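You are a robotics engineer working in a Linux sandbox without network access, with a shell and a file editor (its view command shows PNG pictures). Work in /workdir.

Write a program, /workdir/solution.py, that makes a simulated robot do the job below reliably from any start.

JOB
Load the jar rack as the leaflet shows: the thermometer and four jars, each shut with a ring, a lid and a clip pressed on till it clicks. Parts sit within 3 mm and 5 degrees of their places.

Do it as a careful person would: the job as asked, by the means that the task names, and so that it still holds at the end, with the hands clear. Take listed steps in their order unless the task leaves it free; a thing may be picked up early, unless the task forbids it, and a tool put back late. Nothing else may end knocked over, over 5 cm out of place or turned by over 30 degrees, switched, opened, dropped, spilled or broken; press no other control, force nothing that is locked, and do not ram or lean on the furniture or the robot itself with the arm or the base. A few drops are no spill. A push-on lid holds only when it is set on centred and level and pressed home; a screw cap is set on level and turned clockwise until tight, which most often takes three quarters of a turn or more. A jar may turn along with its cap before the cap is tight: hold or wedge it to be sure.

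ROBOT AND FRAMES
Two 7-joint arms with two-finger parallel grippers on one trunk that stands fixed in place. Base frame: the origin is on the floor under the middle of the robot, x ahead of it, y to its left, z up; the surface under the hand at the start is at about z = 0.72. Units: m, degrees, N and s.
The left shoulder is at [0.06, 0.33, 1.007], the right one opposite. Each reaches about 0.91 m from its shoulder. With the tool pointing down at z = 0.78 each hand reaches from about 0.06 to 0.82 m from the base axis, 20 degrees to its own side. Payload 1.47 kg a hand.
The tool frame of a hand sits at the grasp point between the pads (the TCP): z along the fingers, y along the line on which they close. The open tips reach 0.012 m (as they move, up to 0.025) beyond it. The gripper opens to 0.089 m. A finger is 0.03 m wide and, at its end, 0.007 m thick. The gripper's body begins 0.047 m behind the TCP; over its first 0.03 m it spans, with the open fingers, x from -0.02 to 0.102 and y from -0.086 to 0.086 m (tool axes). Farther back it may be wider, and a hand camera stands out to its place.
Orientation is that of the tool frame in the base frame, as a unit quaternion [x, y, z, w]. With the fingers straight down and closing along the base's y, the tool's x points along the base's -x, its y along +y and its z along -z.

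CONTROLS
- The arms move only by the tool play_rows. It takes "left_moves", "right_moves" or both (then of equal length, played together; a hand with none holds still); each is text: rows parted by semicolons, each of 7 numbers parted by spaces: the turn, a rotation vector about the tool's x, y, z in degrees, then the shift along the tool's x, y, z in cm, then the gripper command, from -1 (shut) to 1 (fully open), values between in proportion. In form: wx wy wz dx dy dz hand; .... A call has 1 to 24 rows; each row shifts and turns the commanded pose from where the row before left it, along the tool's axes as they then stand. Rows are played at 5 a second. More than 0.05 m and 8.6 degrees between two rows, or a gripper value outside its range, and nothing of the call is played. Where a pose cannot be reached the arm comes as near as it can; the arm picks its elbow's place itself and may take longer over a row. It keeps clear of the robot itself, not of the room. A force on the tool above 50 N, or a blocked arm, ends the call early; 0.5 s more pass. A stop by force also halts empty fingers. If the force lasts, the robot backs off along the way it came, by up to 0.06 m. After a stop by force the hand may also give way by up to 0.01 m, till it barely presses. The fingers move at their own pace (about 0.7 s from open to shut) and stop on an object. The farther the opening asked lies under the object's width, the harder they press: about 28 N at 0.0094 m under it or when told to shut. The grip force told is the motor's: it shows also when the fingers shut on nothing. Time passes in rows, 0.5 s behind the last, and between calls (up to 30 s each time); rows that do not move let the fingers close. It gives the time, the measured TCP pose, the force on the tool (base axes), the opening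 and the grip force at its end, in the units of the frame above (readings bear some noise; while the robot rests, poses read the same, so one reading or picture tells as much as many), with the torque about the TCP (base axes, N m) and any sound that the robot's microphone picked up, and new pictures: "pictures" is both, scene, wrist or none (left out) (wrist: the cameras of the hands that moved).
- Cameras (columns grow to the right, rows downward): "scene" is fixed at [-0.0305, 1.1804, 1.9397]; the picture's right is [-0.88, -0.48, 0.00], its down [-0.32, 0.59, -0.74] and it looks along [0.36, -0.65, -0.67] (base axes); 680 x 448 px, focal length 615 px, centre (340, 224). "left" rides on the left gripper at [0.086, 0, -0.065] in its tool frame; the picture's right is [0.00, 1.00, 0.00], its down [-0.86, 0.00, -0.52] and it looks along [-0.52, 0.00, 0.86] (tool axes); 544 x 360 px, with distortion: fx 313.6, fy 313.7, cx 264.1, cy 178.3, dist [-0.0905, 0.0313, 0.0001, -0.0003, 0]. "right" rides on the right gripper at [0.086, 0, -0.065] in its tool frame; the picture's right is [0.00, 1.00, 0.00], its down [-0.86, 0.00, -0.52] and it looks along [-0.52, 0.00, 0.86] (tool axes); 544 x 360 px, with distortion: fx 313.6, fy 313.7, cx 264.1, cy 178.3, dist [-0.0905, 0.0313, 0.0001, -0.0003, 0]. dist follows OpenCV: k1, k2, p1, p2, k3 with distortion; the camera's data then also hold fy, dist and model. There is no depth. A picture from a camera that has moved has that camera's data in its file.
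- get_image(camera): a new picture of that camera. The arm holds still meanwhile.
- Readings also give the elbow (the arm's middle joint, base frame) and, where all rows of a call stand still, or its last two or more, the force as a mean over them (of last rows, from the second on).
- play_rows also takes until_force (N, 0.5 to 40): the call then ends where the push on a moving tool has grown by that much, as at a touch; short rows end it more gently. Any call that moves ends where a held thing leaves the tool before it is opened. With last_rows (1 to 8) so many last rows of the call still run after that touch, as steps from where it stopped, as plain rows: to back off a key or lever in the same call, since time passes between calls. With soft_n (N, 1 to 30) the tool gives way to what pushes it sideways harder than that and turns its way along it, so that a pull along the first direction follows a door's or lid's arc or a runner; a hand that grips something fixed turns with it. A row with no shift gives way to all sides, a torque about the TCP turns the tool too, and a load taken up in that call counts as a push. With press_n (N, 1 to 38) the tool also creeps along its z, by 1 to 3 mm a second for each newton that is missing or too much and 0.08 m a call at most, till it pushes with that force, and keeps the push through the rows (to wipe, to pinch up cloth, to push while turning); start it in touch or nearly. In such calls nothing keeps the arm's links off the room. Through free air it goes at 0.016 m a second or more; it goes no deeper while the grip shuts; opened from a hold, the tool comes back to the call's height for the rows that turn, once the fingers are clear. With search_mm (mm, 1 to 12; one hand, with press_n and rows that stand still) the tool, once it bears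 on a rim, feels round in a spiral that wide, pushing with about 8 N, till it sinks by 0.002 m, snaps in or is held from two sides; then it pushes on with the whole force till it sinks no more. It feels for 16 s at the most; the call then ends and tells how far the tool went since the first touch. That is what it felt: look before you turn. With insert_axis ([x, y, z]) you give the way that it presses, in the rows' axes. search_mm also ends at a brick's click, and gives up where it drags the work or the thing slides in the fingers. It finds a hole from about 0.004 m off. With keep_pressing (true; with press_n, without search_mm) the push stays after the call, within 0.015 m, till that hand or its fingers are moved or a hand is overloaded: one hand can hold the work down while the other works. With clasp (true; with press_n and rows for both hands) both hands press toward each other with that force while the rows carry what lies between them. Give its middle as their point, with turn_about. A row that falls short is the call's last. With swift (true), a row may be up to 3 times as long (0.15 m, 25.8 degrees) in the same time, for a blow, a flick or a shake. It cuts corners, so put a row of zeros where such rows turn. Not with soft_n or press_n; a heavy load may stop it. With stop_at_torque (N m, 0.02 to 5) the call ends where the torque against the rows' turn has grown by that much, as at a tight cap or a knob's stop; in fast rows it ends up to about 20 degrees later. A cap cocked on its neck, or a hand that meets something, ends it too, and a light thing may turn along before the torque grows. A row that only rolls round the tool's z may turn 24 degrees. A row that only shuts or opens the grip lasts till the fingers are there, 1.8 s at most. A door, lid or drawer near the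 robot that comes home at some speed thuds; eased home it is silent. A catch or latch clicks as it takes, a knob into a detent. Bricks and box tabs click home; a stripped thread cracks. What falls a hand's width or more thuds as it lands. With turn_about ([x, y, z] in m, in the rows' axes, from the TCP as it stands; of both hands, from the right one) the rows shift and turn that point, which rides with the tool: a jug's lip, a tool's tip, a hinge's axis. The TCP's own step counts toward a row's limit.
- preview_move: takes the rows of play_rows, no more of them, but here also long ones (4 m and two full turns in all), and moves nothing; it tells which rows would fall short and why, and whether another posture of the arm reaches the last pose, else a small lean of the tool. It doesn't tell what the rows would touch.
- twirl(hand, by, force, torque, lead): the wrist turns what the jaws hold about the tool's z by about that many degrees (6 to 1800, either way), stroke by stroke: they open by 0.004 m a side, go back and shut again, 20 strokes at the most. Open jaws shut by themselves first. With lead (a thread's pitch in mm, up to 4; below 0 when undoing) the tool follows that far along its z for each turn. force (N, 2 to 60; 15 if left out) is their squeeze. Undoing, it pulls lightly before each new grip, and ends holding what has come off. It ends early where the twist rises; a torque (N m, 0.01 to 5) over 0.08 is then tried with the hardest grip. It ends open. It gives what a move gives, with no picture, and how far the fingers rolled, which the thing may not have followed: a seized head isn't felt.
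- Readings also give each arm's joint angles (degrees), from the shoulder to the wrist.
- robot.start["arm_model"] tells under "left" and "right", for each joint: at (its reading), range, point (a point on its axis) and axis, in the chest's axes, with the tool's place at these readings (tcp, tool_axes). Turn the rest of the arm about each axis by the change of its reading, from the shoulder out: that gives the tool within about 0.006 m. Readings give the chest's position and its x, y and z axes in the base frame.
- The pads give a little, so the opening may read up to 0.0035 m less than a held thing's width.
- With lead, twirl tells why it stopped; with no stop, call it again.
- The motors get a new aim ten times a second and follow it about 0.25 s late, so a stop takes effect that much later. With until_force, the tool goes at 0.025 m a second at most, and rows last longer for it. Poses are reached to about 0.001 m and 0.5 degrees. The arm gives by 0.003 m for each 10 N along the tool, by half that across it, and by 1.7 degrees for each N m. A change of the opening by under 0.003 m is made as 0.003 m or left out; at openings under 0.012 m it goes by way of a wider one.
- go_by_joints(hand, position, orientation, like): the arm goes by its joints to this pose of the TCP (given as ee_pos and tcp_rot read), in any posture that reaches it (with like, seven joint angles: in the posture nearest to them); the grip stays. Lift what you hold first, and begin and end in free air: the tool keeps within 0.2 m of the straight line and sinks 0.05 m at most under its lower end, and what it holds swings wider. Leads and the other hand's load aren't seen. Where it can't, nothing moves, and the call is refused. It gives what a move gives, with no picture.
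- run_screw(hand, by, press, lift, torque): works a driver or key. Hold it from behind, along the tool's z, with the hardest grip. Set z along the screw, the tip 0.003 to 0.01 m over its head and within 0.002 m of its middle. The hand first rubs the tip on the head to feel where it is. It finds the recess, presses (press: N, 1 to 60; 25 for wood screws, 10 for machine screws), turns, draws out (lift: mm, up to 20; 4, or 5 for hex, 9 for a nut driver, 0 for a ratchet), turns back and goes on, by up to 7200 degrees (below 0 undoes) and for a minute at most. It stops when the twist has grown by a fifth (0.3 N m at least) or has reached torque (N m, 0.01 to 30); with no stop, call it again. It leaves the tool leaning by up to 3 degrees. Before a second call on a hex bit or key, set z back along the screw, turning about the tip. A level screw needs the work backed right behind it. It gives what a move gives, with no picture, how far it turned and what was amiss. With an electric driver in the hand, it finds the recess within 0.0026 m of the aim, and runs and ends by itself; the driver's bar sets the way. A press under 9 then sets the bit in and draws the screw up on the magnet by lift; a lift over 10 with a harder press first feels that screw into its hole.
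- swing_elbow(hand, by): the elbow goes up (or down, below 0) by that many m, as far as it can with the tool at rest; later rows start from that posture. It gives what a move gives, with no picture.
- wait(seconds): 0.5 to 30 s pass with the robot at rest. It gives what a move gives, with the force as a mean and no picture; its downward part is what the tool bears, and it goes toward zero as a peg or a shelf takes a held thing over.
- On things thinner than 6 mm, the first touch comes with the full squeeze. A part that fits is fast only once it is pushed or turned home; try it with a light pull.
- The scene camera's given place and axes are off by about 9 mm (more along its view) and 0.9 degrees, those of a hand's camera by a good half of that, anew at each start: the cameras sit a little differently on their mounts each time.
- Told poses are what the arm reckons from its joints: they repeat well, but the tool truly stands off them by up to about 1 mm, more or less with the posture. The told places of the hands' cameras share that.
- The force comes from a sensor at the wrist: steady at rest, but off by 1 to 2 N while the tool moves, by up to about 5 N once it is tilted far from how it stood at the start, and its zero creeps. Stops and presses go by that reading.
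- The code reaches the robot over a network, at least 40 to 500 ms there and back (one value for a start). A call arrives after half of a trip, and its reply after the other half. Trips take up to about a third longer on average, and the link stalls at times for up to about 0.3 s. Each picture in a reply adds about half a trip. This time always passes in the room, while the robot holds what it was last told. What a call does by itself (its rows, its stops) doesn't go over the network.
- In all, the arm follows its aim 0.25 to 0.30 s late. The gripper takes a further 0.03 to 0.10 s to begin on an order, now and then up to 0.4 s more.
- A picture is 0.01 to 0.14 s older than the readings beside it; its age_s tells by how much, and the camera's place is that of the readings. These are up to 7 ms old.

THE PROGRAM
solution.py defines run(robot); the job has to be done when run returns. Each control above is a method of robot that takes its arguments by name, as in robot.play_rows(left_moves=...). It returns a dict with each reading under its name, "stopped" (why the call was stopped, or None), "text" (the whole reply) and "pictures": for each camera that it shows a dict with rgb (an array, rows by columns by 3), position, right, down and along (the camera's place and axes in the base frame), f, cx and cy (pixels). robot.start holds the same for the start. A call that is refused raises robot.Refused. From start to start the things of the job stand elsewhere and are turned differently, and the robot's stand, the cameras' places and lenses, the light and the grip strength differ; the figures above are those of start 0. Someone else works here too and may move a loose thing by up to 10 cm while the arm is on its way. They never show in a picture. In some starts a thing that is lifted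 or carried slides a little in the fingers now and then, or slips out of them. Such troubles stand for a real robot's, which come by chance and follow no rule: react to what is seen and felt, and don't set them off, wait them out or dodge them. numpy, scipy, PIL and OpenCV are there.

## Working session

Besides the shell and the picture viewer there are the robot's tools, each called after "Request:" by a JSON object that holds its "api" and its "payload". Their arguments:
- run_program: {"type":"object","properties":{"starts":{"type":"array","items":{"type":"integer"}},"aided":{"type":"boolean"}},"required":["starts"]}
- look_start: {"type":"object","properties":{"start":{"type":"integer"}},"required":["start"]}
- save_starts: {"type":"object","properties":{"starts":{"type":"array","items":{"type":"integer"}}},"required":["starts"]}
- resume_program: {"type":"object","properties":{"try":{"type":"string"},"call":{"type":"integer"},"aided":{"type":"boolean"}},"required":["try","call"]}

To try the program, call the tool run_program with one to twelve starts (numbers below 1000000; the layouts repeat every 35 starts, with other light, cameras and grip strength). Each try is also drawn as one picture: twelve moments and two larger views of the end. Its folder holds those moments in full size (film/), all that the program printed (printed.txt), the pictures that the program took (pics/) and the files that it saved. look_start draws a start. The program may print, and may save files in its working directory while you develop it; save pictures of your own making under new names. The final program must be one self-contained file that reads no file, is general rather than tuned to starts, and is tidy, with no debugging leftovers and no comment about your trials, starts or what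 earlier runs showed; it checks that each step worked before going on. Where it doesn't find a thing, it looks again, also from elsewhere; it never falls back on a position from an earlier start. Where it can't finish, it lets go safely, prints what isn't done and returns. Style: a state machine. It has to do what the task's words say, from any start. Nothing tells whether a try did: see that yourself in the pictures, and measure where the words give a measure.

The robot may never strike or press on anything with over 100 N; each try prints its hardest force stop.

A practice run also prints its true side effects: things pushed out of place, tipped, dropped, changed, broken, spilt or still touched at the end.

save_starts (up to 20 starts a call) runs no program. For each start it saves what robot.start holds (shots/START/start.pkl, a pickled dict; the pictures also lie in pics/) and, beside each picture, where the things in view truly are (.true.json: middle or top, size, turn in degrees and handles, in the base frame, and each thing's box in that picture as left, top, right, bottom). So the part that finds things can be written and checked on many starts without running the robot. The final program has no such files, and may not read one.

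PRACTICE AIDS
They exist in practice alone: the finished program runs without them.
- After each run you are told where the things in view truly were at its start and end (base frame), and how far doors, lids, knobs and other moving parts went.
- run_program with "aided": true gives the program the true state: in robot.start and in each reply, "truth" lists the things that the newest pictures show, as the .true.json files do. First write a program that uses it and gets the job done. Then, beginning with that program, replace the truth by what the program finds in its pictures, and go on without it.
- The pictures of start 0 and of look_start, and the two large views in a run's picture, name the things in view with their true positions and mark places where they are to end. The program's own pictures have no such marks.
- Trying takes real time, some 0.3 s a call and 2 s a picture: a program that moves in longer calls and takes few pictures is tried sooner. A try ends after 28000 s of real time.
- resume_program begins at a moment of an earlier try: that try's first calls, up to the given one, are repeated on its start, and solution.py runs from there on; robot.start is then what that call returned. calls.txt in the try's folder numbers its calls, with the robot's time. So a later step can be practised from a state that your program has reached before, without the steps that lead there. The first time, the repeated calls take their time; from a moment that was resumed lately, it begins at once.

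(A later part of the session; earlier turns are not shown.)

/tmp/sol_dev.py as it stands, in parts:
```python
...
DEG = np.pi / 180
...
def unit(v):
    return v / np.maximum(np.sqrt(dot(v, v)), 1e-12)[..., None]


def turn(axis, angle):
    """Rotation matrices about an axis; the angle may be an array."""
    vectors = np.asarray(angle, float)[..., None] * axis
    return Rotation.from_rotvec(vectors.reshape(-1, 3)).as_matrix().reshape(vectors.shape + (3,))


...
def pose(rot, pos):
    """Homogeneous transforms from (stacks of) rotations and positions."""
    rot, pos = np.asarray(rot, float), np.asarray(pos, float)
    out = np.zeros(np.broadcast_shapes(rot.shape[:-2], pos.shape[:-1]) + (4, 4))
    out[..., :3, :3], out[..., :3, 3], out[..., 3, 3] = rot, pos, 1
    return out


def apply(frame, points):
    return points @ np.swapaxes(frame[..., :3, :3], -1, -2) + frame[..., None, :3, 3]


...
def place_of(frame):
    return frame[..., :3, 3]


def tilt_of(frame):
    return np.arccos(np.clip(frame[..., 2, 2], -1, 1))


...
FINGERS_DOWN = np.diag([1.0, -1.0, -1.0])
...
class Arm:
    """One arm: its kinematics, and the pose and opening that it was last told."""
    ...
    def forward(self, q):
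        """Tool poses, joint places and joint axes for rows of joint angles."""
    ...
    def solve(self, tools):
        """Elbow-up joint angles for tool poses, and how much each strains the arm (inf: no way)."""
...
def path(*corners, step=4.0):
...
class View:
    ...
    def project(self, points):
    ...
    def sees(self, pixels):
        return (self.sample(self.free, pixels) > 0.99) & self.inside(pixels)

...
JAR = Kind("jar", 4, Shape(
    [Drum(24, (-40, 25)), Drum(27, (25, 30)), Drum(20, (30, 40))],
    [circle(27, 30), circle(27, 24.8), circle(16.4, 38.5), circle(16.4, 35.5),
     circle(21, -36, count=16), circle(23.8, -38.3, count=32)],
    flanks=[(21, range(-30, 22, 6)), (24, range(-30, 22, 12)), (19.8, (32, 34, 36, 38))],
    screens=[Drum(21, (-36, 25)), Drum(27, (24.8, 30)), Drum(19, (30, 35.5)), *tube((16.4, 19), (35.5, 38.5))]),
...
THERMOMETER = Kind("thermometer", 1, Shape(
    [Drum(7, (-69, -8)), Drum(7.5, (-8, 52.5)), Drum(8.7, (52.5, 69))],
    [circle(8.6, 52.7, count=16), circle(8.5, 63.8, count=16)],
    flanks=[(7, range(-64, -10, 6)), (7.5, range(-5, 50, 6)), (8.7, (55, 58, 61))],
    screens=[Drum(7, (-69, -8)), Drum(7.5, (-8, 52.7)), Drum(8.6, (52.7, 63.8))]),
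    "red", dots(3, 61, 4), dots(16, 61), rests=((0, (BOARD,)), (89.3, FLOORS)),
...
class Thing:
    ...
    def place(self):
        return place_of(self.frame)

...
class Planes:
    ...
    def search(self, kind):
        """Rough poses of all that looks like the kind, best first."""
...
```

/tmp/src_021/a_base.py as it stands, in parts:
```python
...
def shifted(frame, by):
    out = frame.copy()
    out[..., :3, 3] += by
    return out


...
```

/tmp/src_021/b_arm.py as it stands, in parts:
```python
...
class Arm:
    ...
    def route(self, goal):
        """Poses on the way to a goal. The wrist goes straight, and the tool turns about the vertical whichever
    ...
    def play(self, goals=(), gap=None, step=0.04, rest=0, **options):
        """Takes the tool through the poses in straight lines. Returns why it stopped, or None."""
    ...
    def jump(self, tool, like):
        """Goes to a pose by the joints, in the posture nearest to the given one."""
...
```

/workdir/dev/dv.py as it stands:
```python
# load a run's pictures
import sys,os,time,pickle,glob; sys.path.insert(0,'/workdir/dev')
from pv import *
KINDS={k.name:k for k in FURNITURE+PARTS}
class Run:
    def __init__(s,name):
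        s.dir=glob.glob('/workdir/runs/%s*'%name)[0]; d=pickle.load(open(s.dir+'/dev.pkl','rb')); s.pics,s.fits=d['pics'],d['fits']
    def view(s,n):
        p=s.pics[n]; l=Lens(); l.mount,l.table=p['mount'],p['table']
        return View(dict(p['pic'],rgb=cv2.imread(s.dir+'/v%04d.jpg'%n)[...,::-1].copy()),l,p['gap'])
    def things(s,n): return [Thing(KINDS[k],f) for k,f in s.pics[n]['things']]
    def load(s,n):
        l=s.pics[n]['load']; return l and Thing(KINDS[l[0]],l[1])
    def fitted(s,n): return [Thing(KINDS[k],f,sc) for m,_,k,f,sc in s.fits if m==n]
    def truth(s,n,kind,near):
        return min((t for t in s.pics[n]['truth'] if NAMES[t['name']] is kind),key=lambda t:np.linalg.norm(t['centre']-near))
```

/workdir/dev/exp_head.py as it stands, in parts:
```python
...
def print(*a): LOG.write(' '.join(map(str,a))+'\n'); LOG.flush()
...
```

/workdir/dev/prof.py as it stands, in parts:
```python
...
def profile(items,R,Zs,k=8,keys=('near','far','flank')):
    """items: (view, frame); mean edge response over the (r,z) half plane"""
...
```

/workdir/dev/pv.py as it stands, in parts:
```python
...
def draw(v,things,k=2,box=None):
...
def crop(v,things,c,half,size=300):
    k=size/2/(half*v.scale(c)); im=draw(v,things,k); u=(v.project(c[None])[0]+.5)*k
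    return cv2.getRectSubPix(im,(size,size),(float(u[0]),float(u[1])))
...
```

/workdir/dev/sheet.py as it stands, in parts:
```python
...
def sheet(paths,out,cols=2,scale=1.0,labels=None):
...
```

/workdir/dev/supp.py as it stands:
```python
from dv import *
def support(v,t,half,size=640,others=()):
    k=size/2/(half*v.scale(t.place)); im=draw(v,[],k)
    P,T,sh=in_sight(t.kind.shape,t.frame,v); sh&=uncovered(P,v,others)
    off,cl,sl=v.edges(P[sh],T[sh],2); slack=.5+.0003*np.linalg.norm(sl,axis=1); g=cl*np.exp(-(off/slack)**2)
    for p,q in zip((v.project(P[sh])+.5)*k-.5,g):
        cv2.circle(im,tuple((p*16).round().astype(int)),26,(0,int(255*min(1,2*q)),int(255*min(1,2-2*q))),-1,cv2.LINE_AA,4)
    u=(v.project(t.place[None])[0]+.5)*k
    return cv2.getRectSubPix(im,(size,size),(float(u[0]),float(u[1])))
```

```bash
cd /workdir && grep -n -A16 'CARRY #26' runs/021_start43/log.txt | cut -c1-330 | head -24; grep -h 'short' runs/0*/log.txt | sed 's/.*N //' | sed 's/[0-9.-]\+/N/g' | cut -c1-200 | sort | uniq -c | sort -rn | head; dev/r <<'E'
st=pickle.load(open('shots/0/start.pkl','rb'))
class Rb: start=st
a=Arm(Rb,'left')
for p in ((.32,.56,1.1),(.38,.5,1.16),(.40,.5,1.12),(.42,.5,1.10),(.42,.48,1.14),(.36,.48,1.2)):
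    q,s=a.solve(pose(turn(Z,25*DEG)@FINGERS_DOWN,p)[None]); print(p,q[0]/DEG,s)
for q in ([0,0,0,110,0,70,0],[0,0,0,105,0,75,0],[0,0,0,100,0,80,0],[0,0,0,115,0,65,0]):
    f=a.forward(np.radians([q]))[0][0]; print(q,1000*place_of(f),f[:3,2]*100)
E
```

```text
326:CARRY #266 t=627 cpu=112
327-  #267 play_rows  [617.7  65.5 884.6] F [ 0.2  1.  -0.5] gap 53.6/44.50 23.10N  right hand out of reach, approached as far as the arm can: row 10 (row 10: joint 1 at its 
328-  #268 swing_elbow 0.08545082707917384 [618.2  65.1 884.4] F [ 0.1  0.8 -0.8] gap 53.6/0.00 23.00N 
329-  #269 play_rows  [618.2  63.6 892.3] F [ 0.4  0.6 -0.8] gap 53.6/44.50 23.00N  right hand out of reach, approached as far as the arm can: row 1 (row 1: joint 1 at its en
330-  REFUSED go_by_joints it found no way there; nothing moved
331-  TROUBLE the right arm can't get there: it found no way there; nothing moved
332-RECOVER #270 t=632 cpu=112
333-  #271 play_rows  [ 650.  -209.3  758.9] F [-0.7  1.2  2.5] gap 53.3/44.50 22.10N stopped in row 13 (right hand): the force on the tool passed
334-  TROUBLE a move was stopped in row 13 (right hand): the force on the tool passed its limit at 60 N (the readings are from after the stop); the commanded pose is now the measured one
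335-RECOVER #271 t=636 cpu=112
336-  #273 swing_elbow 0.14929061849070768 [ 667.3 -197.   824.7] F [ 0.2  0.7 -1. ] gap 53.3/0.00 27.70N 
337-  #274 look right [ 175  -35 -160   98  -17   43   13]
338-  #275 play_rows  [ 666.6 -197.5  824.4] F [ 0.3  0.9 -0.9] gap 53.3/44.50 27.30N 
339-  #276 play_rows  [ 666.6 -197.5  767.9] F [ 0.2  0.9 -0.1] gap 53.3/44.50 27.40N stopped in row 8 (right hand): the force on the tool changed
340-    left 12.1 touch
341-CHOOSE #279 t=649 cpu=112
342-INSPECT #279 t=649 cpu=112
      2   TROUBLE the jar stopped N mm short of its place
(0.32, 0.56, 1.1) [-41.5 -25.    0.  119.2  -0.   85.7 -16.5] [0.]
(0.38, 0.5, 1.16) [-28.  -19.5   0.  104.7  -0.   94.8  -3. ] [0.]
(0.4, 0.5, 1.12) [-26.6 -18.1   0.  110.2  -0.   87.9  -1.6] [0.]
(0.42, 0.5, 1.1) [-25.3 -15.2   0.  110.9  -0.   84.3  -0.3] [0.]
(0.42, 0.48, 1.14) [-22.6 -15.4   0.  104.4  -0.   91.    2.4] [0.]
(0.36, 0.48, 1.2) [-26.6 -21.6   0.   99.4  -0.  102.2  -1.6] [0.]
[0, 0, 0, 110, 0, 70, 0] [ 536.7  329.8 1009. ] [  -0.   -0. -100.]
[0, 0, 0, 105, 0, 75, 0] [ 539.3  329.8 1039.5] [  -0.   -0. -100.]
[0, 0, 0, 100, 0, 80, 0] [ 539.1  329.8 1070.2] [  -0.   -0. -100.]
[0, 0, 0, 115, 0, 65, 0] [531.6 329.9 978.8] [  -0.   -0. -100.]
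```

```bash
cd /workdir && cat src/a_base.py src/b_arm.py > solution.py && cat >> solution.py <<'E'

def run(robot):
    np.set_printoptions(precision=1, suppress=True, linewidth=200)
    L, a = Arm(robot, "left"), Arm(robot, "right")
    L.play(L.route(pose(turn(Z, 20*DEG) @ FINGERS_DOWN, (0.56, 0.5, 1.08))), rest=1)
    def say(t): print(t, 1000*place_of(a.measured), a.joints/DEG, [l[:200] for l in a.reading["text"].split("\n") if "reach" in l], a.reading["t"])
    home = pose(FINGERS_DOWN, (0.56, -0.45, 1.15))
    a.play(a.route(home), rest=1); say("home")
    a.play([shifted(home, (0.3, 0, 0.1)), home], rest=1); say("out and back")
    a.aim = a.measured; a.play([home], rest=1); say("home")
    a.play([shifted(home, (0.3, 0, 0.1))], rest=1); say("out")
    a.play([home], rest=1); say("back")
    a.aim = a.measured
    q = np.radians([-10, 0, 0, 100, 0, 80, 0])
    knot = a.forward(q[None])[0][0]
    a.play(a.route(knot), rest=1); say("knot")
    for like in (q + np.radians([170, 0, -170, 0, 0, 0, 0]), q):
        try: a.jump(knot, like); say("jump")
        except Trouble as e: print(e)
        a.play([shifted(knot, (0.1, 0, 0))], rest=1); say("fwd")
        a.play([knot], rest=1); say("knot")
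    print(robot.preview_move(right_moves="0 0 0 10 0 0 1;0 0 0 30 0 0 1;0 0 0 -40 0 0 1")["text"][:600])
E
```

```text
(no output)
```

Request:
{"api": "run_program", "payload": {"starts": [35], "aided": true}}

```text
start 35: the program crashed; ended at 0 s after 0 calls; force stops 0; side effects: none; picture: runs/022_start35/film.png
truly, at the start (base frame, m): jar rack middle [0.65, -0.006, 0.751], turned -94.0 degrees; cherry jar middle [0.623, 0.398, 0.769], turned -139.0 degrees; rubber sealing ring middle [0.537, 0.375, 0.74], turned -90.0 degrees; glass jar lid middle [0.577, -0.172, 0.737], turned -90.0 degrees; cherry jar middle [0.622, 0.28, 0.769], turned -90.0 degrees; rubber sealing ring middle [0.537, 0.312, 0.74], turned -90.0 degrees; glass jar lid middle [0.577, -0.257, 0.737], turned -90.0 degrees; cherry jar middle [0.707, 0.337, 0.769], turned 170.0 degrees; rubber sealing ring middle [0.537, 0.249, 0.74], turned -90.0 degrees; glass jar lid middle [0.667, -0.172, 0.737], turned -90.0 degrees; cherry jar middle [0.707, 0.254, 0.769], turned -111.0 degrees; rubber sealing ring middle [0.537, 0.186, 0.74], turned -90.0 degrees; glass jar lid middle [0.667, -0.257, 0.737], turned -90.0 degrees; preserving thermometer middle [0.692, 0.19, 0.798], turned -90.0 degrees; spring clip middle [0.513, -0.31, 0.735], turned -145.0 degrees; spring clip middle [0.759, -0.351, 0.733], turned 88.0 degrees
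truly, at the end (base frame, m): jar rack middle [0.65, -0.006, 0.751], turned -94.0 degrees; cherry jar middle [0.623, 0.398, 0.769], turned -139.0 degrees; rubber sealing ring middle [0.537, 0.375, 0.74], turned -90.0 degrees; glass jar lid middle [0.577, -0.172, 0.737], turned -90.0 degrees; cherry jar middle [0.622, 0.28, 0.769], turned -90.0 degrees; rubber sealing ring middle [0.537, 0.312, 0.74], turned -90.0 degrees; glass jar lid middle [0.577, -0.257, 0.737], turned -90.0 degrees; cherry jar middle [0.707, 0.337, 0.769], turned 170.0 degrees; rubber sealing ring middle [0.537, 0.249, 0.74], turned -90.0 degrees; glass jar lid middle [0.667, -0.172, 0.737], turned -90.0 degrees; cherry jar middle [0.707, 0.254, 0.769], turned -111.0 degrees; rubber sealing ring middle [0.537, 0.186, 0.74], turned -90.0 degrees; glass jar lid middle [0.667, -0.257, 0.737], turned -90.0 degrees; preserving thermometer middle [0.692, 0.19, 0.798], turned -90.0 degrees; spring clip middle [0.513, -0.31, 0.735], turned -145.0 degrees; spring clip middle [0.759, -0.351, 0.733], turned 88.0 degrees
Traceback (most recent call last):
  File "solution.py", line 254, in run
    L.play(L.route(pose(turn(Z, 20*DEG) @ FINGERS_DOWN, (0.56, 0.5, 1.08))), rest=1)
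    ~~~~~~^^^^^^^^^^^^^^^^^^^^^^^^^^^^^^^^^^^^^^^^^^^^^^^^^^^^^^^^^^^^^^^^^^^^^^^^^^
  File "solution.py", line 216, in play
    path += [path[-1]] * (rest if goals else max(rest, 1))
                                  ^^^^^
ValueError: The truth value of an array with more than one element is ambiguous. Use a.any() or a.all()
```

```bash
cd /workdir && sed -i 's/(rest if goals else max(rest, 1))/(rest if len(goals) else max(rest, 1))/' solution.py
```

```text
(no output)
```

Request:
{"api": "run_program", "payload": {"starts": [35], "aided": true}}

```text
start 35: the program ran to its end; ended at 36 s after 16 calls; force stops 0; side effects: none; picture: runs/023_start35/film.png
truly, at the start (base frame, m): jar rack middle [0.65, -0.006, 0.751], turned -94.0 degrees; cherry jar middle [0.623, 0.398, 0.769], turned -139.0 degrees; rubber sealing ring middle [0.537, 0.375, 0.74], turned -90.0 degrees; glass jar lid middle [0.577, -0.172, 0.737], turned -90.0 degrees; cherry jar middle [0.622, 0.28, 0.769], turned -90.0 degrees; rubber sealing ring middle [0.537, 0.312, 0.74], turned -90.0 degrees; glass jar lid middle [0.577, -0.257, 0.737], turned -90.0 degrees; cherry jar middle [0.707, 0.337, 0.769], turned 170.0 degrees; rubber sealing ring middle [0.537, 0.249, 0.74], turned -90.0 degrees; glass jar lid middle [0.667, -0.172, 0.737], turned -90.0 degrees; cherry jar middle [0.707, 0.254, 0.769], turned -111.0 degrees; rubber sealing ring middle [0.537, 0.186, 0.74], turned -90.0 degrees; glass jar lid middle [0.667, -0.257, 0.737], turned -90.0 degrees; preserving thermometer middle [0.692, 0.19, 0.798], turned -90.0 degrees; spring clip middle [0.513, -0.31, 0.735], turned -145.0 degrees; spring clip middle [0.759, -0.351, 0.733], turned 88.0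 degrees
truly, at the end (base frame, m): jar rack middle [0.65, -0.006, 0.751], turned -94.0 degrees; cherry jar middle [0.623, 0.398, 0.769], turned -139.0 degrees; rubber sealing ring middle [0.537, 0.375, 0.74], turned -90.0 degrees; glass jar lid middle [0.577, -0.172, 0.737], turned -90.0 degrees; cherry jar middle [0.622, 0.28, 0.769], turned -90.0 degrees; rubber sealing ring middle [0.537, 0.312, 0.74], turned -90.0 degrees; glass jar lid middle [0.577, -0.257, 0.737], turned -90.0 degrees; cherry jar middle [0.707, 0.337, 0.769], turned 170.0 degrees; rubber sealing ring middle [0.537, 0.249, 0.74], turned -90.0 degrees; glass jar lid middle [0.667, -0.172, 0.737], turned -90.0 degrees; cherry jar middle [0.707, 0.254, 0.769], turned -111.0 degrees; rubber sealing ring middle [0.537, 0.186, 0.74], turned -90.0 degrees; glass jar lid middle [0.667, -0.257, 0.737], turned -90.0 degrees; preserving thermometer middle [0.692, 0.19, 0.798], turned -90.0 degrees; spring clip middle [0.513, -0.31, 0.735], turned -145.0 degrees; spring clip middle [0.512, -0.41, 0.732], turned -163.0 degrees
home [ 559.9 -449.7 1150.4] [ 35.9  19.6 -65.1  72.9  17.9  98.3 -25.4] [] 13.9
out and back [ 624.1 -450.1 1171.9] [ -2.3  43.7 -45.   21.4  34.  119.6 -19.8] ['right hand out of reach, approached as far as the arm can: row 2 (row 2: the arm is stretched; short by 0.011 m and 0.0 degrees)'] 15.7
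home [ 560.3 -449.4 1150.2] [ 34.8  18.7 -63.1  73.1  17.   97.9 -24.4] [] 17.3
out [ 625.  -450.3 1170.5] [ -2.1  44.  -47.1  21.5  36.2 119.8 -19.9] ['right hand out of reach, approached as far as the arm can: row 2 (row 2: the arm is stretched; short by 0.011 m and 0.0 degrees)'] 18.9
back [ 324.6 -449.1 1070.8] [ 34.4 -51.2 -36.1 130.4 -27.3  94.2   8. ] [] 21.7
knot [ 532.3 -412.6 1070. ] [ 56.    0.  -66.1 100.    0.3  79.9  -0.4] [] 24.4
jump [ 532.2 -412.9 1070.2] [ 55.9   0.3 -66.1  99.8   0.2  80.2   0. ] [] 27.1
fwd [ 632.4 -412.7 1069.4] [ 29.7  31.4 -57.5  71.   26.2  91.  -13.2] [] 28.6
knot [ 532.4 -413.1 1070. ] [ 59.2   0.3 -69.4  99.9   0.4  80.   -0.4] [] 30.1
jump [ 532.  -413.4 1069.8] [ 59.2   0.2 -69.4 100.    0.3  80.   -0.3] [] 32.4
fwd [ 632.2 -413.6 1070.1] [ 30.5  32.  -59.1  70.9  27.2  91.3 -13.8] [] 34.0
knot [ 531.6 -413.7 1069.9] [ 63.1   0.  -73.2 100.    0.2  80.   -0.1] [] 35.4
right hand would fall short: row 2, 3 (row 2: the arm is stretched; short by 0.234 m and 0.0 degrees; another posture of the arm reaches the last pose)
```

```bash
cd /workdir && cat src/a_base.py src/b_arm.py | sed 's/(rest if goals else max(rest, 1))/(rest if len(goals) else max(rest, 1))/' > solution.py && cat >> solution.py <<'E'

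def run(robot):
    np.set_printoptions(precision=0, suppress=True, linewidth=200)
    L, a = Arm(robot, "left"), Arm(robot, "right")
    L.play(L.route(pose(turn(Z, 20*DEG) @ FINGERS_DOWN, (0.56, 0.5, 1.08))), rest=1)
    def say(t): print(t, 1000*place_of(a.measured), a.joints/DEG, a.reading["t"])
    def at(*q): return a.forward(np.radians([q]))[0][0]
    def jump(*q):
        try: a.jump(at(*q), np.radians(q)); say("jump %s" % (q[:3],))
        except Trouble as e: print(q[:3], e)
    a.play(a.route(at(-10, 0, 0, 100, 0, 80, 0)), rest=1); say("knot")
    jump(-10, 8, 0, 92, 0, 80, 0); print(a.reading["text"][:300])
    jump(160, -6, -170, 94, 0, 80, 0)
    jump(160, 3, -170, 103, 0, 80, 0)
    jump(100, 3, -110, 100, 0, 80, 0)
    jump(165, -3, -170, 100, 0, 80, 0)
    a.play(a.route(at(-20, 30, 0, 90, 0, 60, 0)), rest=1); say("rows")
    a.play(a.route(at(-20, 4, 0, 96, 0, 80, 0)), rest=1); say("rows")
    jump(-20, 10, 0, 90, 0, 80, 0)
    jump(-20, 3, 0, 100, 0, 77, 0)
    jump(-20, -8, 0, 110, 0, 77, 0)
    jump(160, -5, -170, 100, 0, 75, 0)
    a.play(a.route(at(-20, 30, 0, 90, 0, 60, 0)), rest=1); say("rows")
    jump(-20, 10, 0, 90, 0, 80, 0)
    jump(-20, 0, 0, 100, 0, 80, 0)
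E
```

```text
(no output)
```

Request:
{"api": "run_program", "payload": {"starts": [35], "aided": true}}

```text
start 35: the program ran to its end; ended at 48 s after 18 calls; force stops 0; side effects: none; picture: runs/024_start35/film.png
truly, at the start (base frame, m): jar rack middle [0.65, -0.006, 0.751], turned -94.0 degrees; cherry jar middle [0.623, 0.398, 0.769], turned -139.0 degrees; rubber sealing ring middle [0.537, 0.375, 0.74], turned -90.0 degrees; glass jar lid middle [0.577, -0.172, 0.737], turned -90.0 degrees; cherry jar middle [0.622, 0.28, 0.769], turned -90.0 degrees; rubber sealing ring middle [0.537, 0.312, 0.74], turned -90.0 degrees; glass jar lid middle [0.577, -0.257, 0.737], turned -90.0 degrees; cherry jar middle [0.707, 0.337, 0.769], turned 170.0 degrees; rubber sealing ring middle [0.537, 0.249, 0.74], turned -90.0 degrees; glass jar lid middle [0.667, -0.172, 0.737], turned -90.0 degrees; cherry jar middle [0.707, 0.254, 0.769], turned -111.0 degrees; rubber sealing ring middle [0.537, 0.186, 0.74], turned -90.0 degrees; glass jar lid middle [0.667, -0.257, 0.737], turned -90.0 degrees; preserving thermometer middle [0.692, 0.19, 0.798], turned -90.0 degrees; spring clip middle [0.513, -0.31, 0.735], turned -145.0 degrees; spring clip middle [0.759, -0.351, 0.733], turned 88.0 degrees
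truly, at the end (base frame, m): jar rack middle [0.65, -0.006, 0.751], turned -94.0 degrees; cherry jar middle [0.623, 0.398, 0.769], turned -139.0 degrees; rubber sealing ring middle [0.537, 0.375, 0.74], turned -90.0 degrees; glass jar lid middle [0.577, -0.172, 0.737], turned -90.0 degrees; cherry jar middle [0.622, 0.28, 0.769], turned -90.0 degrees; rubber sealing ring middle [0.537, 0.312, 0.74], turned -90.0 degrees; glass jar lid middle [0.577, -0.257, 0.737], turned -90.0 degrees; cherry jar middle [0.707, 0.337, 0.769], turned 170.0 degrees; rubber sealing ring middle [0.537, 0.249, 0.74], turned -90.0 degrees; glass jar lid middle [0.667, -0.172, 0.737], turned -90.0 degrees; cherry jar middle [0.707, 0.254, 0.769], turned -111.0 degrees; rubber sealing ring middle [0.537, 0.186, 0.74], turned -90.0 degrees; glass jar lid middle [0.667, -0.257, 0.737], turned -90.0 degrees; preserving thermometer middle [0.692, 0.19, 0.798], turned -90.0 degrees; spring clip middle [0.513, -0.31, 0.735], turned -145.0 degrees; spring clip middle [0.512, -0.41, 0.732], turned -163.0 degrees
knot [ 532. -414. 1070.] [ 40.   0. -50. 100.   0.  80.  -0.] 14.0
jump (-10, 8, 0) [ 572. -420. 1060.] [-8.  8. -2. 92.  0. 80.  0.] 15.9
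t: 15.9
left_ee_pos: [0.5597, 0.4994, 1.0786]
left_tcp_rot: [0.985, 0.175, 0.001, 0.0]
left_ft_force: [-0.3, 0.2, 0.4]
left_ft_torque: [-0.04, -0.04, 0.01]
left_finger_gap: 0.0889
left_grip_force: 0.0
left_joint angles: [-10.7, 10.1, -9.1, 86.5, 1.6, 83.5, 0.3]
left_elbow: [0.159, 0.3569, 1.2861]
ri
jump (160, -6, -170) [ 562. -420. 1064.] [ 150.   -6. -159.   94.   -1.   80.    1.] 19.9
jump (160, 3, -170) [ 517. -410. 1072.] [ 147.    3. -157.  103.    1.   80.   -0.] 21.0
jump (100, 3, -110) [ 532. -410. 1079.] [  96.    3. -106.  100.    0.   80.   -0.] 22.7
jump (165, -3, -170) [ 540. -372. 1046.] [ 152.   -3. -157.  100.   -1.   80.    1.] 24.8
rows [ 627. -536.  883.] [ 137.  -34. -151.   89.  -18.   62.   11.] 27.7
rows [ 530. -501. 1066.] [ 125.   -5. -143.   96.   -3.   80.    2.] 30.2
jump (-20, 10, 0) [ 558. -511. 1057.] [-18.  10.  -2.  90.   0.  80.   0.] 33.9
jump (-20, 3, 0) [ 525. -499. 1049.] [-18.   3.  -2. 100.  -0.  77.   0.] 34.9
jump (-20, -8, 0) [ 476. -482. 1064.] [-18.  -8.  -2. 110.  -0.  77.   0.] 36.0
jump (160, -5, -170) [ 558. -418. 1034.] [ 150.   -6. -159.  100.   -1.   75.    1.] 40.2
rows [ 628. -536.  883.] [ 137.  -34. -150.   89.  -18.   62.   11.] 42.6
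jump (-20, 10, 0) [ 558. -511. 1057.] [-18.  10.  -2.  90.   0.  80.  -0.] 46.5
jump (-20, 0, 0) [ 510. -494. 1070.] [-18.  -0.  -2. 100.   0.  80.   0.] 47.5
```

```bash
cd /workdir && dev/r <<'E'
import re
for f in ('020_start35','020_start36','021_start35','021_start36','021_start42'):
    L=[l for l in open(f'runs/{f}/log.txt') if re.search('look|go_by|REFUSED|reach|MOVE|TROUBLE',l)]
    q=[re.search(r'look \w+ \[([^\]]*)\]',l) for l in L]
    bad=[i for i,m in enumerate(q) if m and abs(int(m.group(1).split()[4]))>92]
    show=sorted({j for i in bad for j in range(i-2,i+3)})
    print(f)
    for j in show[:16]: print('   ',re.sub(' +',' ',re.sub(r'ERR.*y-?\d+\.0','',L[j])).strip()[:120])
E
grep -c 'go_by' runs/02[01]*/log.txt
```

```text
020_start35
    #545 look right [ -5 16 -12 127 55 25 -24]
    MOVE clip 0.73 (471.3 -7.1 726.0) t90.0 y-58.4 right hold 1 50>-40 seat 0 [690. -52.4 810. ] t0 held [-9.9 0. 21.4] cost
    #547 look right [ 93 23 -50 133 175 16 -153]
    #555 look right [ 69 36 -46 110 1 10 -140]
    TROUBLE the lid is not on its seat
    #558 look right [ 107 30 -62 134 167 19 -137]
    #565 look right [ 60 20 -34 108 30 53 -12]
    #567 look right [ 71 7 -25 126 -4 35 -48]
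    #579 look right [ 46 22 -31 121 61 30 -23]
    MOVE clip 0.74 (471.2 -6.7 726.0) t90.0 y-58.4 right hold 1 50>-40 seat 0 [690. -52.4 810. ] t0 held [-9.9 0. 21.4] cost
    #581 look right [ 106 31 -61 133 165 17 -135]
    #589 look right [ 67 35 -44 110 -6 11 -135]
    TROUBLE the lid is not on its seat
    #592 look right [ 104 28 -59 134 167 18 -140]
runs/020_start35/log.txt:0
runs/020_start36/log.txt:1
runs/020_start42/log.txt:0
runs/020_start43/log.txt:0
runs/021_start35/log.txt:0
runs/021_start36/log.txt:1
runs/021_start42/log.txt:1
runs/021_start43/log.txt:4
runs/021_start47/log.txt:0
runs/021_start59/log.txt:0Traceback (most recent call last):
  File "/tmp/scratch_8364.py", line 9, in <module>
    for j in show[:16]: print('   ',re.sub(' +',' ',re.sub(r'ERR.*y-?\d+\.0','',L[j])).strip()[:120])
                                                                                ~^^^
IndexError: list index out of range
```

```bash
cd /workdir && dev/r <<'E'
import re
for f in ('020_start36','021_start35','021_start36','021_start42'):
    L=[l for l in open(f'runs/{f}/log.txt') if re.search('look|go_by|REFUSED|reach|TROUBLE',l)]+['']*3
    q=[re.search(r'look \w+ \[([^\]]*)\]',l) for l in L]
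    bad=[i for i,m in enumerate(q) if m and abs(int(m.group(1).split()[4]))>100 or 'go_by' in L[i]]
    show=sorted({j for i in bad for j in range(i-1,i+2)})
    print(f)
    for j in show[:13]: print('   ',re.sub(' +',' ',re.sub(r'ERR.*y-?\d+\.0','',L[j])).strip()[:150])
E
```

```text
020_start36
    #102 look left [ -42 6 48 137 21 50 -129]
    #107 look right [ 12 43 42 106 -126 10 97]
    #114 look right [-5 58 39 67 8 65 82]
    #795 look right [ 34 4 25 128 -17 50 -81]
    #799 go_by_joints [ 320.4 -560.5 1100. ] F [-2.2 -1.9 0.1] gap 88.8/0.00 0.00N
    #802 look left [ 8 18 10 109 -20 46 -6]
021_start35
    #277 look right [-20 44 12 82 24 45 -18]
    #282 look left [ 30 58 30 74 -146 10 120]
    #290 look left [ 19 38 20 87 -46 37 -120]
    #354 look right [ -33 32 45 110 -5 53 -108]
    #358 look left [ 60 42 -16 97 137 25 -137]
    #365 look left [ 71 30 -36 108 -3 23 -139]
    #416 look right [ -18 41 18 93 30 78 -135]
    #421 look left [ 59 42 -15 96 139 24 -139]
    #428 look left [ 64 21 -36 120 -8 16 -143]
021_start36
    #393 play_rows [ 540.1 -218.3 835.2] F [-0.7 -0.4 -0.6] gap 80.4/80.30 0.10N left hand out of reach, approached as far as the arm can: row 3 (row 3: j
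    #397 go_by_joints [ 551.8 -162.7 1019.5] F [-0.4 0.1 -0.4] gap 88.3/0.00 0.00N
    #399 look left [48 39 -3 78 0 50 83]
    #446 look right [ 32 20 -12 117 5 45 -102]
    #448 look right [ 22 13 -4 139 162 33 -170]
    #456 look right [ 48 29 -14 100 -26 32 -116]
021_start42
    #441 look left [ 30 47 14 74 -58 41 -100]
    #445 go_by_joints [ 320.4 560.2 1099.5] F [0.6 0.6 0.5] gap 88.8/0.00 0.00N
    #448 look right [-111 -10 119 122 18 35 -19]
```

```bash
cd /workdir && grep -n -B12 -A14 '#393 play_rows' runs/021_start36/log.txt | sed 's/  */ /g; s/narrow //; s/play_rows//' | cut -c1-200; grep -n -B8 -A1 'TROUBLE the \(lid\|therm\)' runs/021_start{42,35,36}/log.txt | sed 's/  */ /g; s/narrow //; s/play_rows//; s/runs.021_start//; s/.log.txt//' | cut -c1-130
```

```text
492-CHOOSE #381 t=838 cpu=139
493- MOVE clip 0.77 (618.3 -200.5 735.0) t90.0 y-107.0 ERR [-0.7 0.5 -0. ] t90 y-107.0 left hold 1 60>-30 seat 2 [649.5 101.1 809.3] t0 held [-13.5 -0. 16.2] cost 5.3
494-GRASP #381 t=838 cpu=155
495- #385 look left [-113 -54 150 81 -92 11 128]
496- clip 0.67 (619.7 -202.1 735.0) t90.0 y73.4 ERR [ 0.7 -1.1 0. ] t90 y-107.0
497- #388  [ 613.1 -199.2 755.3] F [-1.3 -0.6 -0.4] gap 80.4/80.30 0.10N 
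498- left 0.2 
499- #389  [ 612.7 -199.3 755.1] F [-1.7 -0.7 -0.1] gap 60.1/50.80 23.90N 
500-CARRY #390 t=879 cpu=155
501- #391  [ 540.2 -218.7 812.7] F [-0.8 -0.6 -0.5] gap 50.4/50.80 0.20N stopped in row 6 (left hand): the held thing left the tool; left hand out of reach, approached as far as the arm can: row 5 (ro
502- TROUBLE the clip slipped out of the fingers
503-RECOVER #391 t=881 cpu=155
504: #393  [ 540.1 -218.3 835.2] F [-0.7 -0.4 -0.6] gap 80.4/80.30 0.10N left hand out of reach, approached as far as the arm can: row 3 (row 3: joint 3 at its end
505-CHOOSE #394 t=885 cpu=155
506-INSPECT #394 t=885 cpu=155
507- #397 go_by_joints [ 551.8 -162.7 1019.5] F [-0.4 0.1 -0.4] gap 88.3/0.00 0.00N 
508- #399 look left [48 39 -3 78 0 50 83]
509- #401 look left [ 55 44 7 74 -35 50 9]
510- find_parts clip 0.72 (567.2 -226.5 735.0) t90.0 y-120.8
511- find_parts clip 0.33 (552.3 -367.6 735.0) t90.0 y-100.6
512- find_parts clip 0.30 (546.6 -230.9 741.0) t0.0 y59.2
513- find_parts clip 0.26 (571.4 -339.2 753.0) t0.0 y1.7 ERR [-3.6 12.8 18. ] t90 y170.0
514-CHOOSE #401 t=900 cpu=160
515-INSPECT #401 t=900 cpu=160
516- #403 look left [ 52 49 5 74 -36 43 8]
517- #405 look left [40 40 6 93 -1 19 55]
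518- find_parts clip 0.70 (567.4 -226.6 735.0) t90.0 y-120.7 ERR [ 0.4 -0.6 -0. ] t90 y-121.0
42-287-PUT #226 t=460 cpu=71
42-288- #227  [784.6 -6.4 913.9] F [-1.8 -0.9 -0.3] gap 54.0/44.50 22.80N 
42-289- #228  [784.8 -6.2 838.6] F [-1.9 -1. -0.2] gap 54.0/44.50 23.50N 
42-290- left -5.9 
42-291-VERIFY #231 t=470 cpu=71
42-292- #232 look left [ 21 51 3 65 16 32 150]
42-293- lid 0.24 (785.9 -9.3 809.7) t0.0 ERR [ 0.9 -0.3 -3.3] t9 y142.0
42-294- lid 0.46 (785.6 -8.9 813.5) t8.5 ERR [0.6 0.1 0.5] t9 y142.0
42:295: TROUBLE the lid does not lie as it should
42-296-RECOVER #232 t=470 cpu=71
--
35-616-PUT #468 t=1032 cpu=170
35-617- #469  [647.5 -3.5 943.8] F [-1.4 0.3 -0.1] gap 17.6/7.70 26.30N 
35-618- #470  [648. -3.9 875.8] F [-1.1 0.7 0.6] gap 17.6/7.70 27.00N stopped in row 14 (left hand): the force on the tool changed
35-619- left 0.0 touch
35-620-VERIFY #473 t=1043 cpu=170
35-621- #474 look left [ 41 36 -17 75 12 61 -12]
35-622- therm 0.46 (651.0 -5.3 798.0) t0.0 ERR [ 1. -0.3 0. ] t0 y-112.0
35-623- therm 0.57 (651.1 -5.4 805.5) t2.7 ERR [ 1.1 -0.4 7.5] t0 y-112.0
35:624: TROUBLE the thermometer does not lie as it should
35-625-RECOVER #474 t=1043 cpu=170
--
36-639-PUT #499 t=1132 cpu=199
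36-640- #500  [601.7 61.3 944.2] F [ 0.1 0. -0.5] gap 18.1/7.70 22.40N 
36-641- #501  [601.5 60.8 874.2] F [0.4 0. 0.4] gap 18.1/7.70 23.10N stopped in row 14 (left hand): the force on the tool changed
36-642- left -4.1 touch
36-643-VERIFY #504 t=1143 cpu=199
36-644- #505 look left [ -6 35 45 83 -25 73 -84]
36-645- therm 0.44 (602.8 63.2 798.0) t0.0 ERR [-0.2 -0.8 -0. ] t0 y-157.0
36-646- therm 0.56 (603.1 63.4 803.5) t3.6 ERR [ 0.1 -0.6 5.5] t0 y-157.0
36:647: TROUBLE the thermometer does not lie as it should
36-648-RECOVER #505 t=1143 cpu=199
```

```bash
cd /workdir && sed -n '272,287p' runs/021_start42/log.txt | sed 's/  */ /g; s/narrow //; s/play_rows//' | cut -c1-150; dev/r <<'E'
from supp import *
ims=[]
for name,ns in (('021_start35',(474,468)),('021_start36',(505,499))):
    R=Run(name)
    for n in ns:
        v=R.view(n); t=[t for t in R.fitted(n) if t.kind is THERMOMETER][0]
        tr=R.truth(n,THERMOMETER,t.place); f=pose(t.frame[:3,:3],tr['centre'])
        c=apply(f,np.array([[0,0,.04]]))[0]
        ims+=[crop(v,[Thing(THERMOMETER,f)],c,.035,330),crop(v,[],c,.035,330)]
R=Run('021_start42')
for n in (226,232):
    v=R.view(n); ts=R.fitted(n); c=ts[-1].place
    ims+=[crop(v,ts[1:],c,.06,330),crop(v,[],c,.06,330)]
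sheet(ims,'out/a.png',4)
E
```

```text
 #224 look left [ 22 54 2 60 13 37 153]
 lid 0.16 (789.0 -17.4 874.0) t0.8 ERR [ 3. -1.4 -5. ] t1 y141.0
 lid 0.18 (789.4 -17.5 864.5) t3.0 ERR [ 3.4 -1.5 -14.5] t1 y141.0
 load [13.9 0.1 32.1] change [ 3.4 0.1 14.4] [-0.4 2.8 0.2]
 rack 0.36 (748.6 -56.6 720.0) t0.0 y93.4 ERR [ 0.6 0.4 -31. ] t0 y-87.0
 jar 0.64 (789.1 -11.5 769.0) t0.0 ERR [0.1 0.5 0. ] t0 y-120.0
 ring 0.65 (789.0 -11.2 800.5) t0.0 ERR [-0. 0.8 0.5] t0 y167.0
 #225  [781.3 -10.1 914.3] F [-1.8 -0.6 0. ] gap 54.0/44.50 23.30N 
 #226 look left [ 21 50 4 66 15 32 150]
 lid 0.20 (786.2 -15.1 879.0) t0.2 ERR [ 3.2 -3.1 -14. ] t3 y141.0
 lid 0.15 (777.4 -6.2 873.8) t20.1 ERR [ -5.6 5.8 -19.2] t3 y141.0
 load [13.9 0.2 32. ] change [-0. 0.1 -0.1] [ 0.2 -0.1 -0.1]
 rack 0.35 (748.7 -57.0 720.0) t0.0 y93.5 ERR [ 0.7 -0. -31. ] t0 y-87.0
 jar 0.68 (789.3 -11.9 769.0) t0.0 ERR [0.3 0.1 0. ] t0 y-120.0
 ring 0.65 (789.2 -11.7 800.5) t0.0 ERR [0.2 0.3 0.5] t0 y167.0
PUT #226 t=460 cpu=71
```

View /workdir/out/a.png

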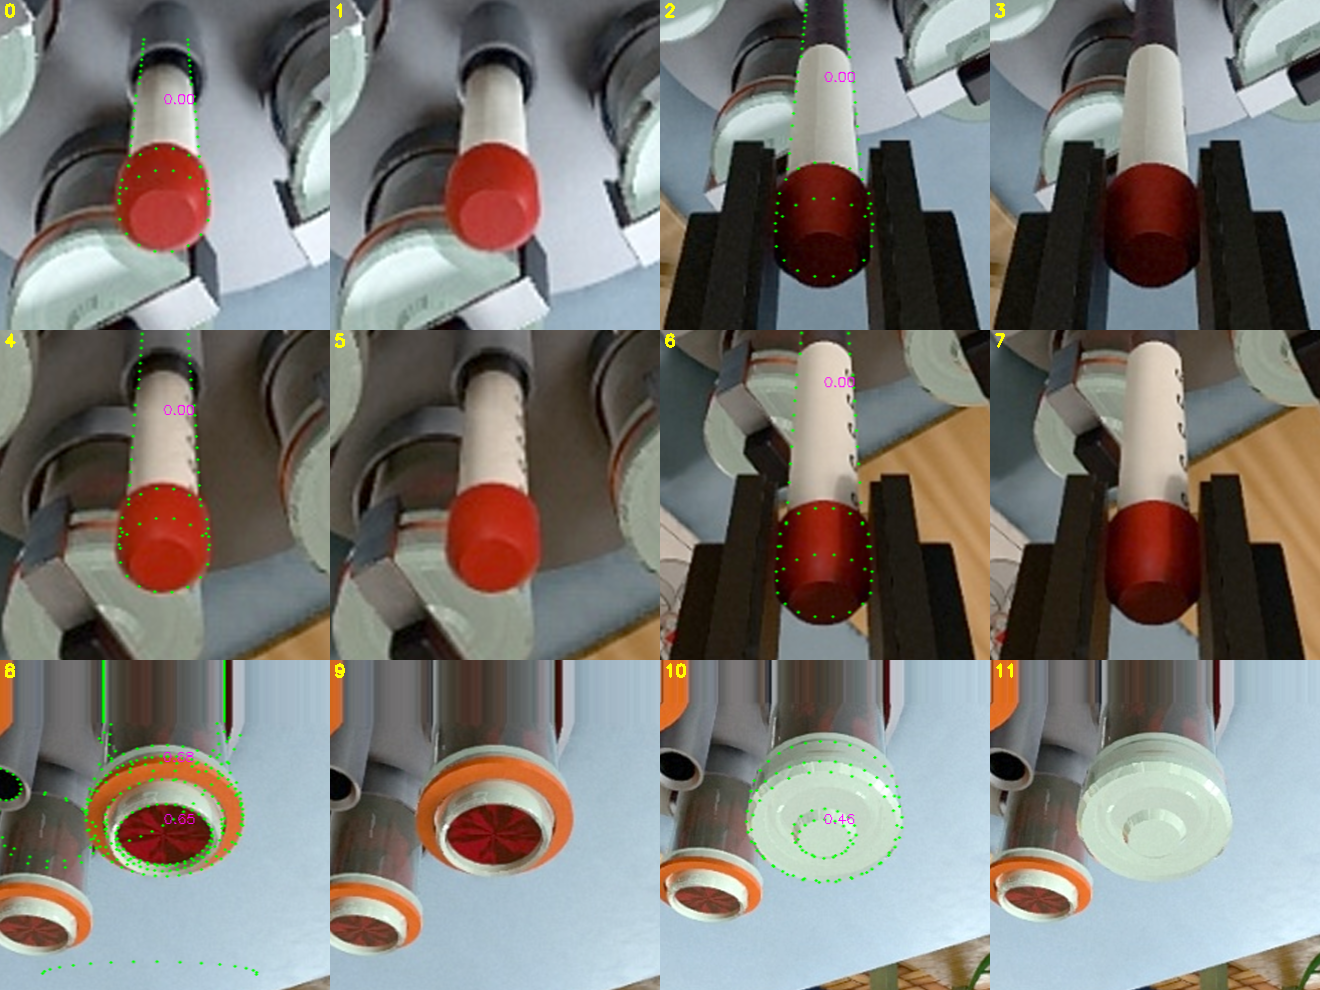

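```bash
cd /workdir && cat > dev/items.py <<'E'
from supp import *
import re
def all_runs(pat='02'): return [d.split('/')[-1] for d in sorted(glob.glob('/workdir/runs/%s*'%pat)) if os.path.exists(d+'/dev.pkl')]
def true_items(kind,test=lambda tr,v,t:True,pat='02',maxd=.004):
    """(run, n, view, thing) for fits that agree with the truth"""
    out=[]
    for name in all_runs(pat):
        R=Run(name); seen=set()
        for n,fn,k,f,sc in R.fits:
            if k!=kind.name or n in seen or not R.pics[n]['truth']: continue
            tr=[t for t in R.pics[n]['truth'] if NAMES[t['name']] is kind and np.linalg.norm(t['centre']-place_of(f))<maxd and abs(t['tilt']-tilt_of(f)/DEG)<3]
            if not tr: continue
            v=R.view(n); t=Thing(kind,f,sc)
            if v.sees(v.project(t.place[None]))[0] and test(tr[0],v,t): seen.add(n); out.append((R,n,v,t,tr[0]))
    return out
E
dev/r <<'E'
from items import *; from prof import profile
it=true_items(THERMOMETER,lambda tr,v,t:np.linalg.norm(v.eye-t.place)<.26,pat='0[12]'); print(len(it))
ims=profile([(v,pose(t.frame[:3,:3],(*t.place[:2],tr['centre'][2]))) for R,n,v,t,tr in it],np.arange(3,11,.25),np.arange(49,72,.25),4)
it=true_items(JAR,lambda tr,v,t:np.linalg.norm(v.eye-t.place)<.26 and abs(unit(v.eye-t.place)@t.frame[:3,2])<.5,pat='0[12]'); print(len(it))
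ims+=profile([(v,t.frame) for R,n,v,t,tr in it],np.arange(15,30,.25),np.arange(20,43,.25),4,('near','flank'))
ims+=profile([(v,t.frame) for R,n,v,t,tr in it],np.arange(15,30,.25),np.arange(-43,-20,.25),4,('near','flank'))
R=Run('021_start42'); v=R.view(224); a=draw(v,R.fitted(224)[1:2],1)
row=np.hstack(ims); a=cv2.copyMakeBorder(a,0,0,0,max(0,row.shape[1]-a.shape[1]),0)
cv2.imwrite('out/a.png',np.vstack([row,a]))
E
```

```text
13
near (8.2,51.5):0.89 (8.0,51.0):0.89 (7.8,50.5):0.89 (5.8,68.2):0.53
far (7.8,66.5):0.80 (8.0,66.0):0.80 (10.5,52.2):0.33
flank (9.0,64.2):0.88 (8.8,65.8):0.87 (9.0,62.8):0.87 (9.0,59.8):0.86 (8.8,55.8):0.86 (8.8,54.2):0.86 (8.8,57.2):0.86 (8.8,53.2):0.86 (8.8,51.2):0.85
75
near (23.8,23.8):0.67 (18.0,39.8):0.59 (16.0,28.8):0.55 (16.5,40.5):0.55 (27.0,24.8):0.52 (26.8,30.0):0.47 (24.8,30.8):0.33 (29.2,23.0):0.33
flank (26.8,25.2):0.54 (27.0,27.0):0.54 (24.0,20.8):0.49 (20.2,24.8):0.46 (19.8,37.0):0.44 (19.5,38.0):0.44 (19.8,36.0):0.43 (19.5,33.0):0.38 (17.0,28.0):0.36
near (18.5,-36.0):0.69 (22.0,-40.0):0.48 (24.0,-38.0):0.38
flank (21.0,-29.2):0.64 (21.0,-30.8):0.63 (21.0,-22.5):0.63 (21.0,-28.0):0.63 (21.0,-24.0):0.63 (21.0,-21.8):0.63 (21.0,-32.0):0.63 (21.0,-26.2):0.62 (24.0,-20.5):0.48
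```

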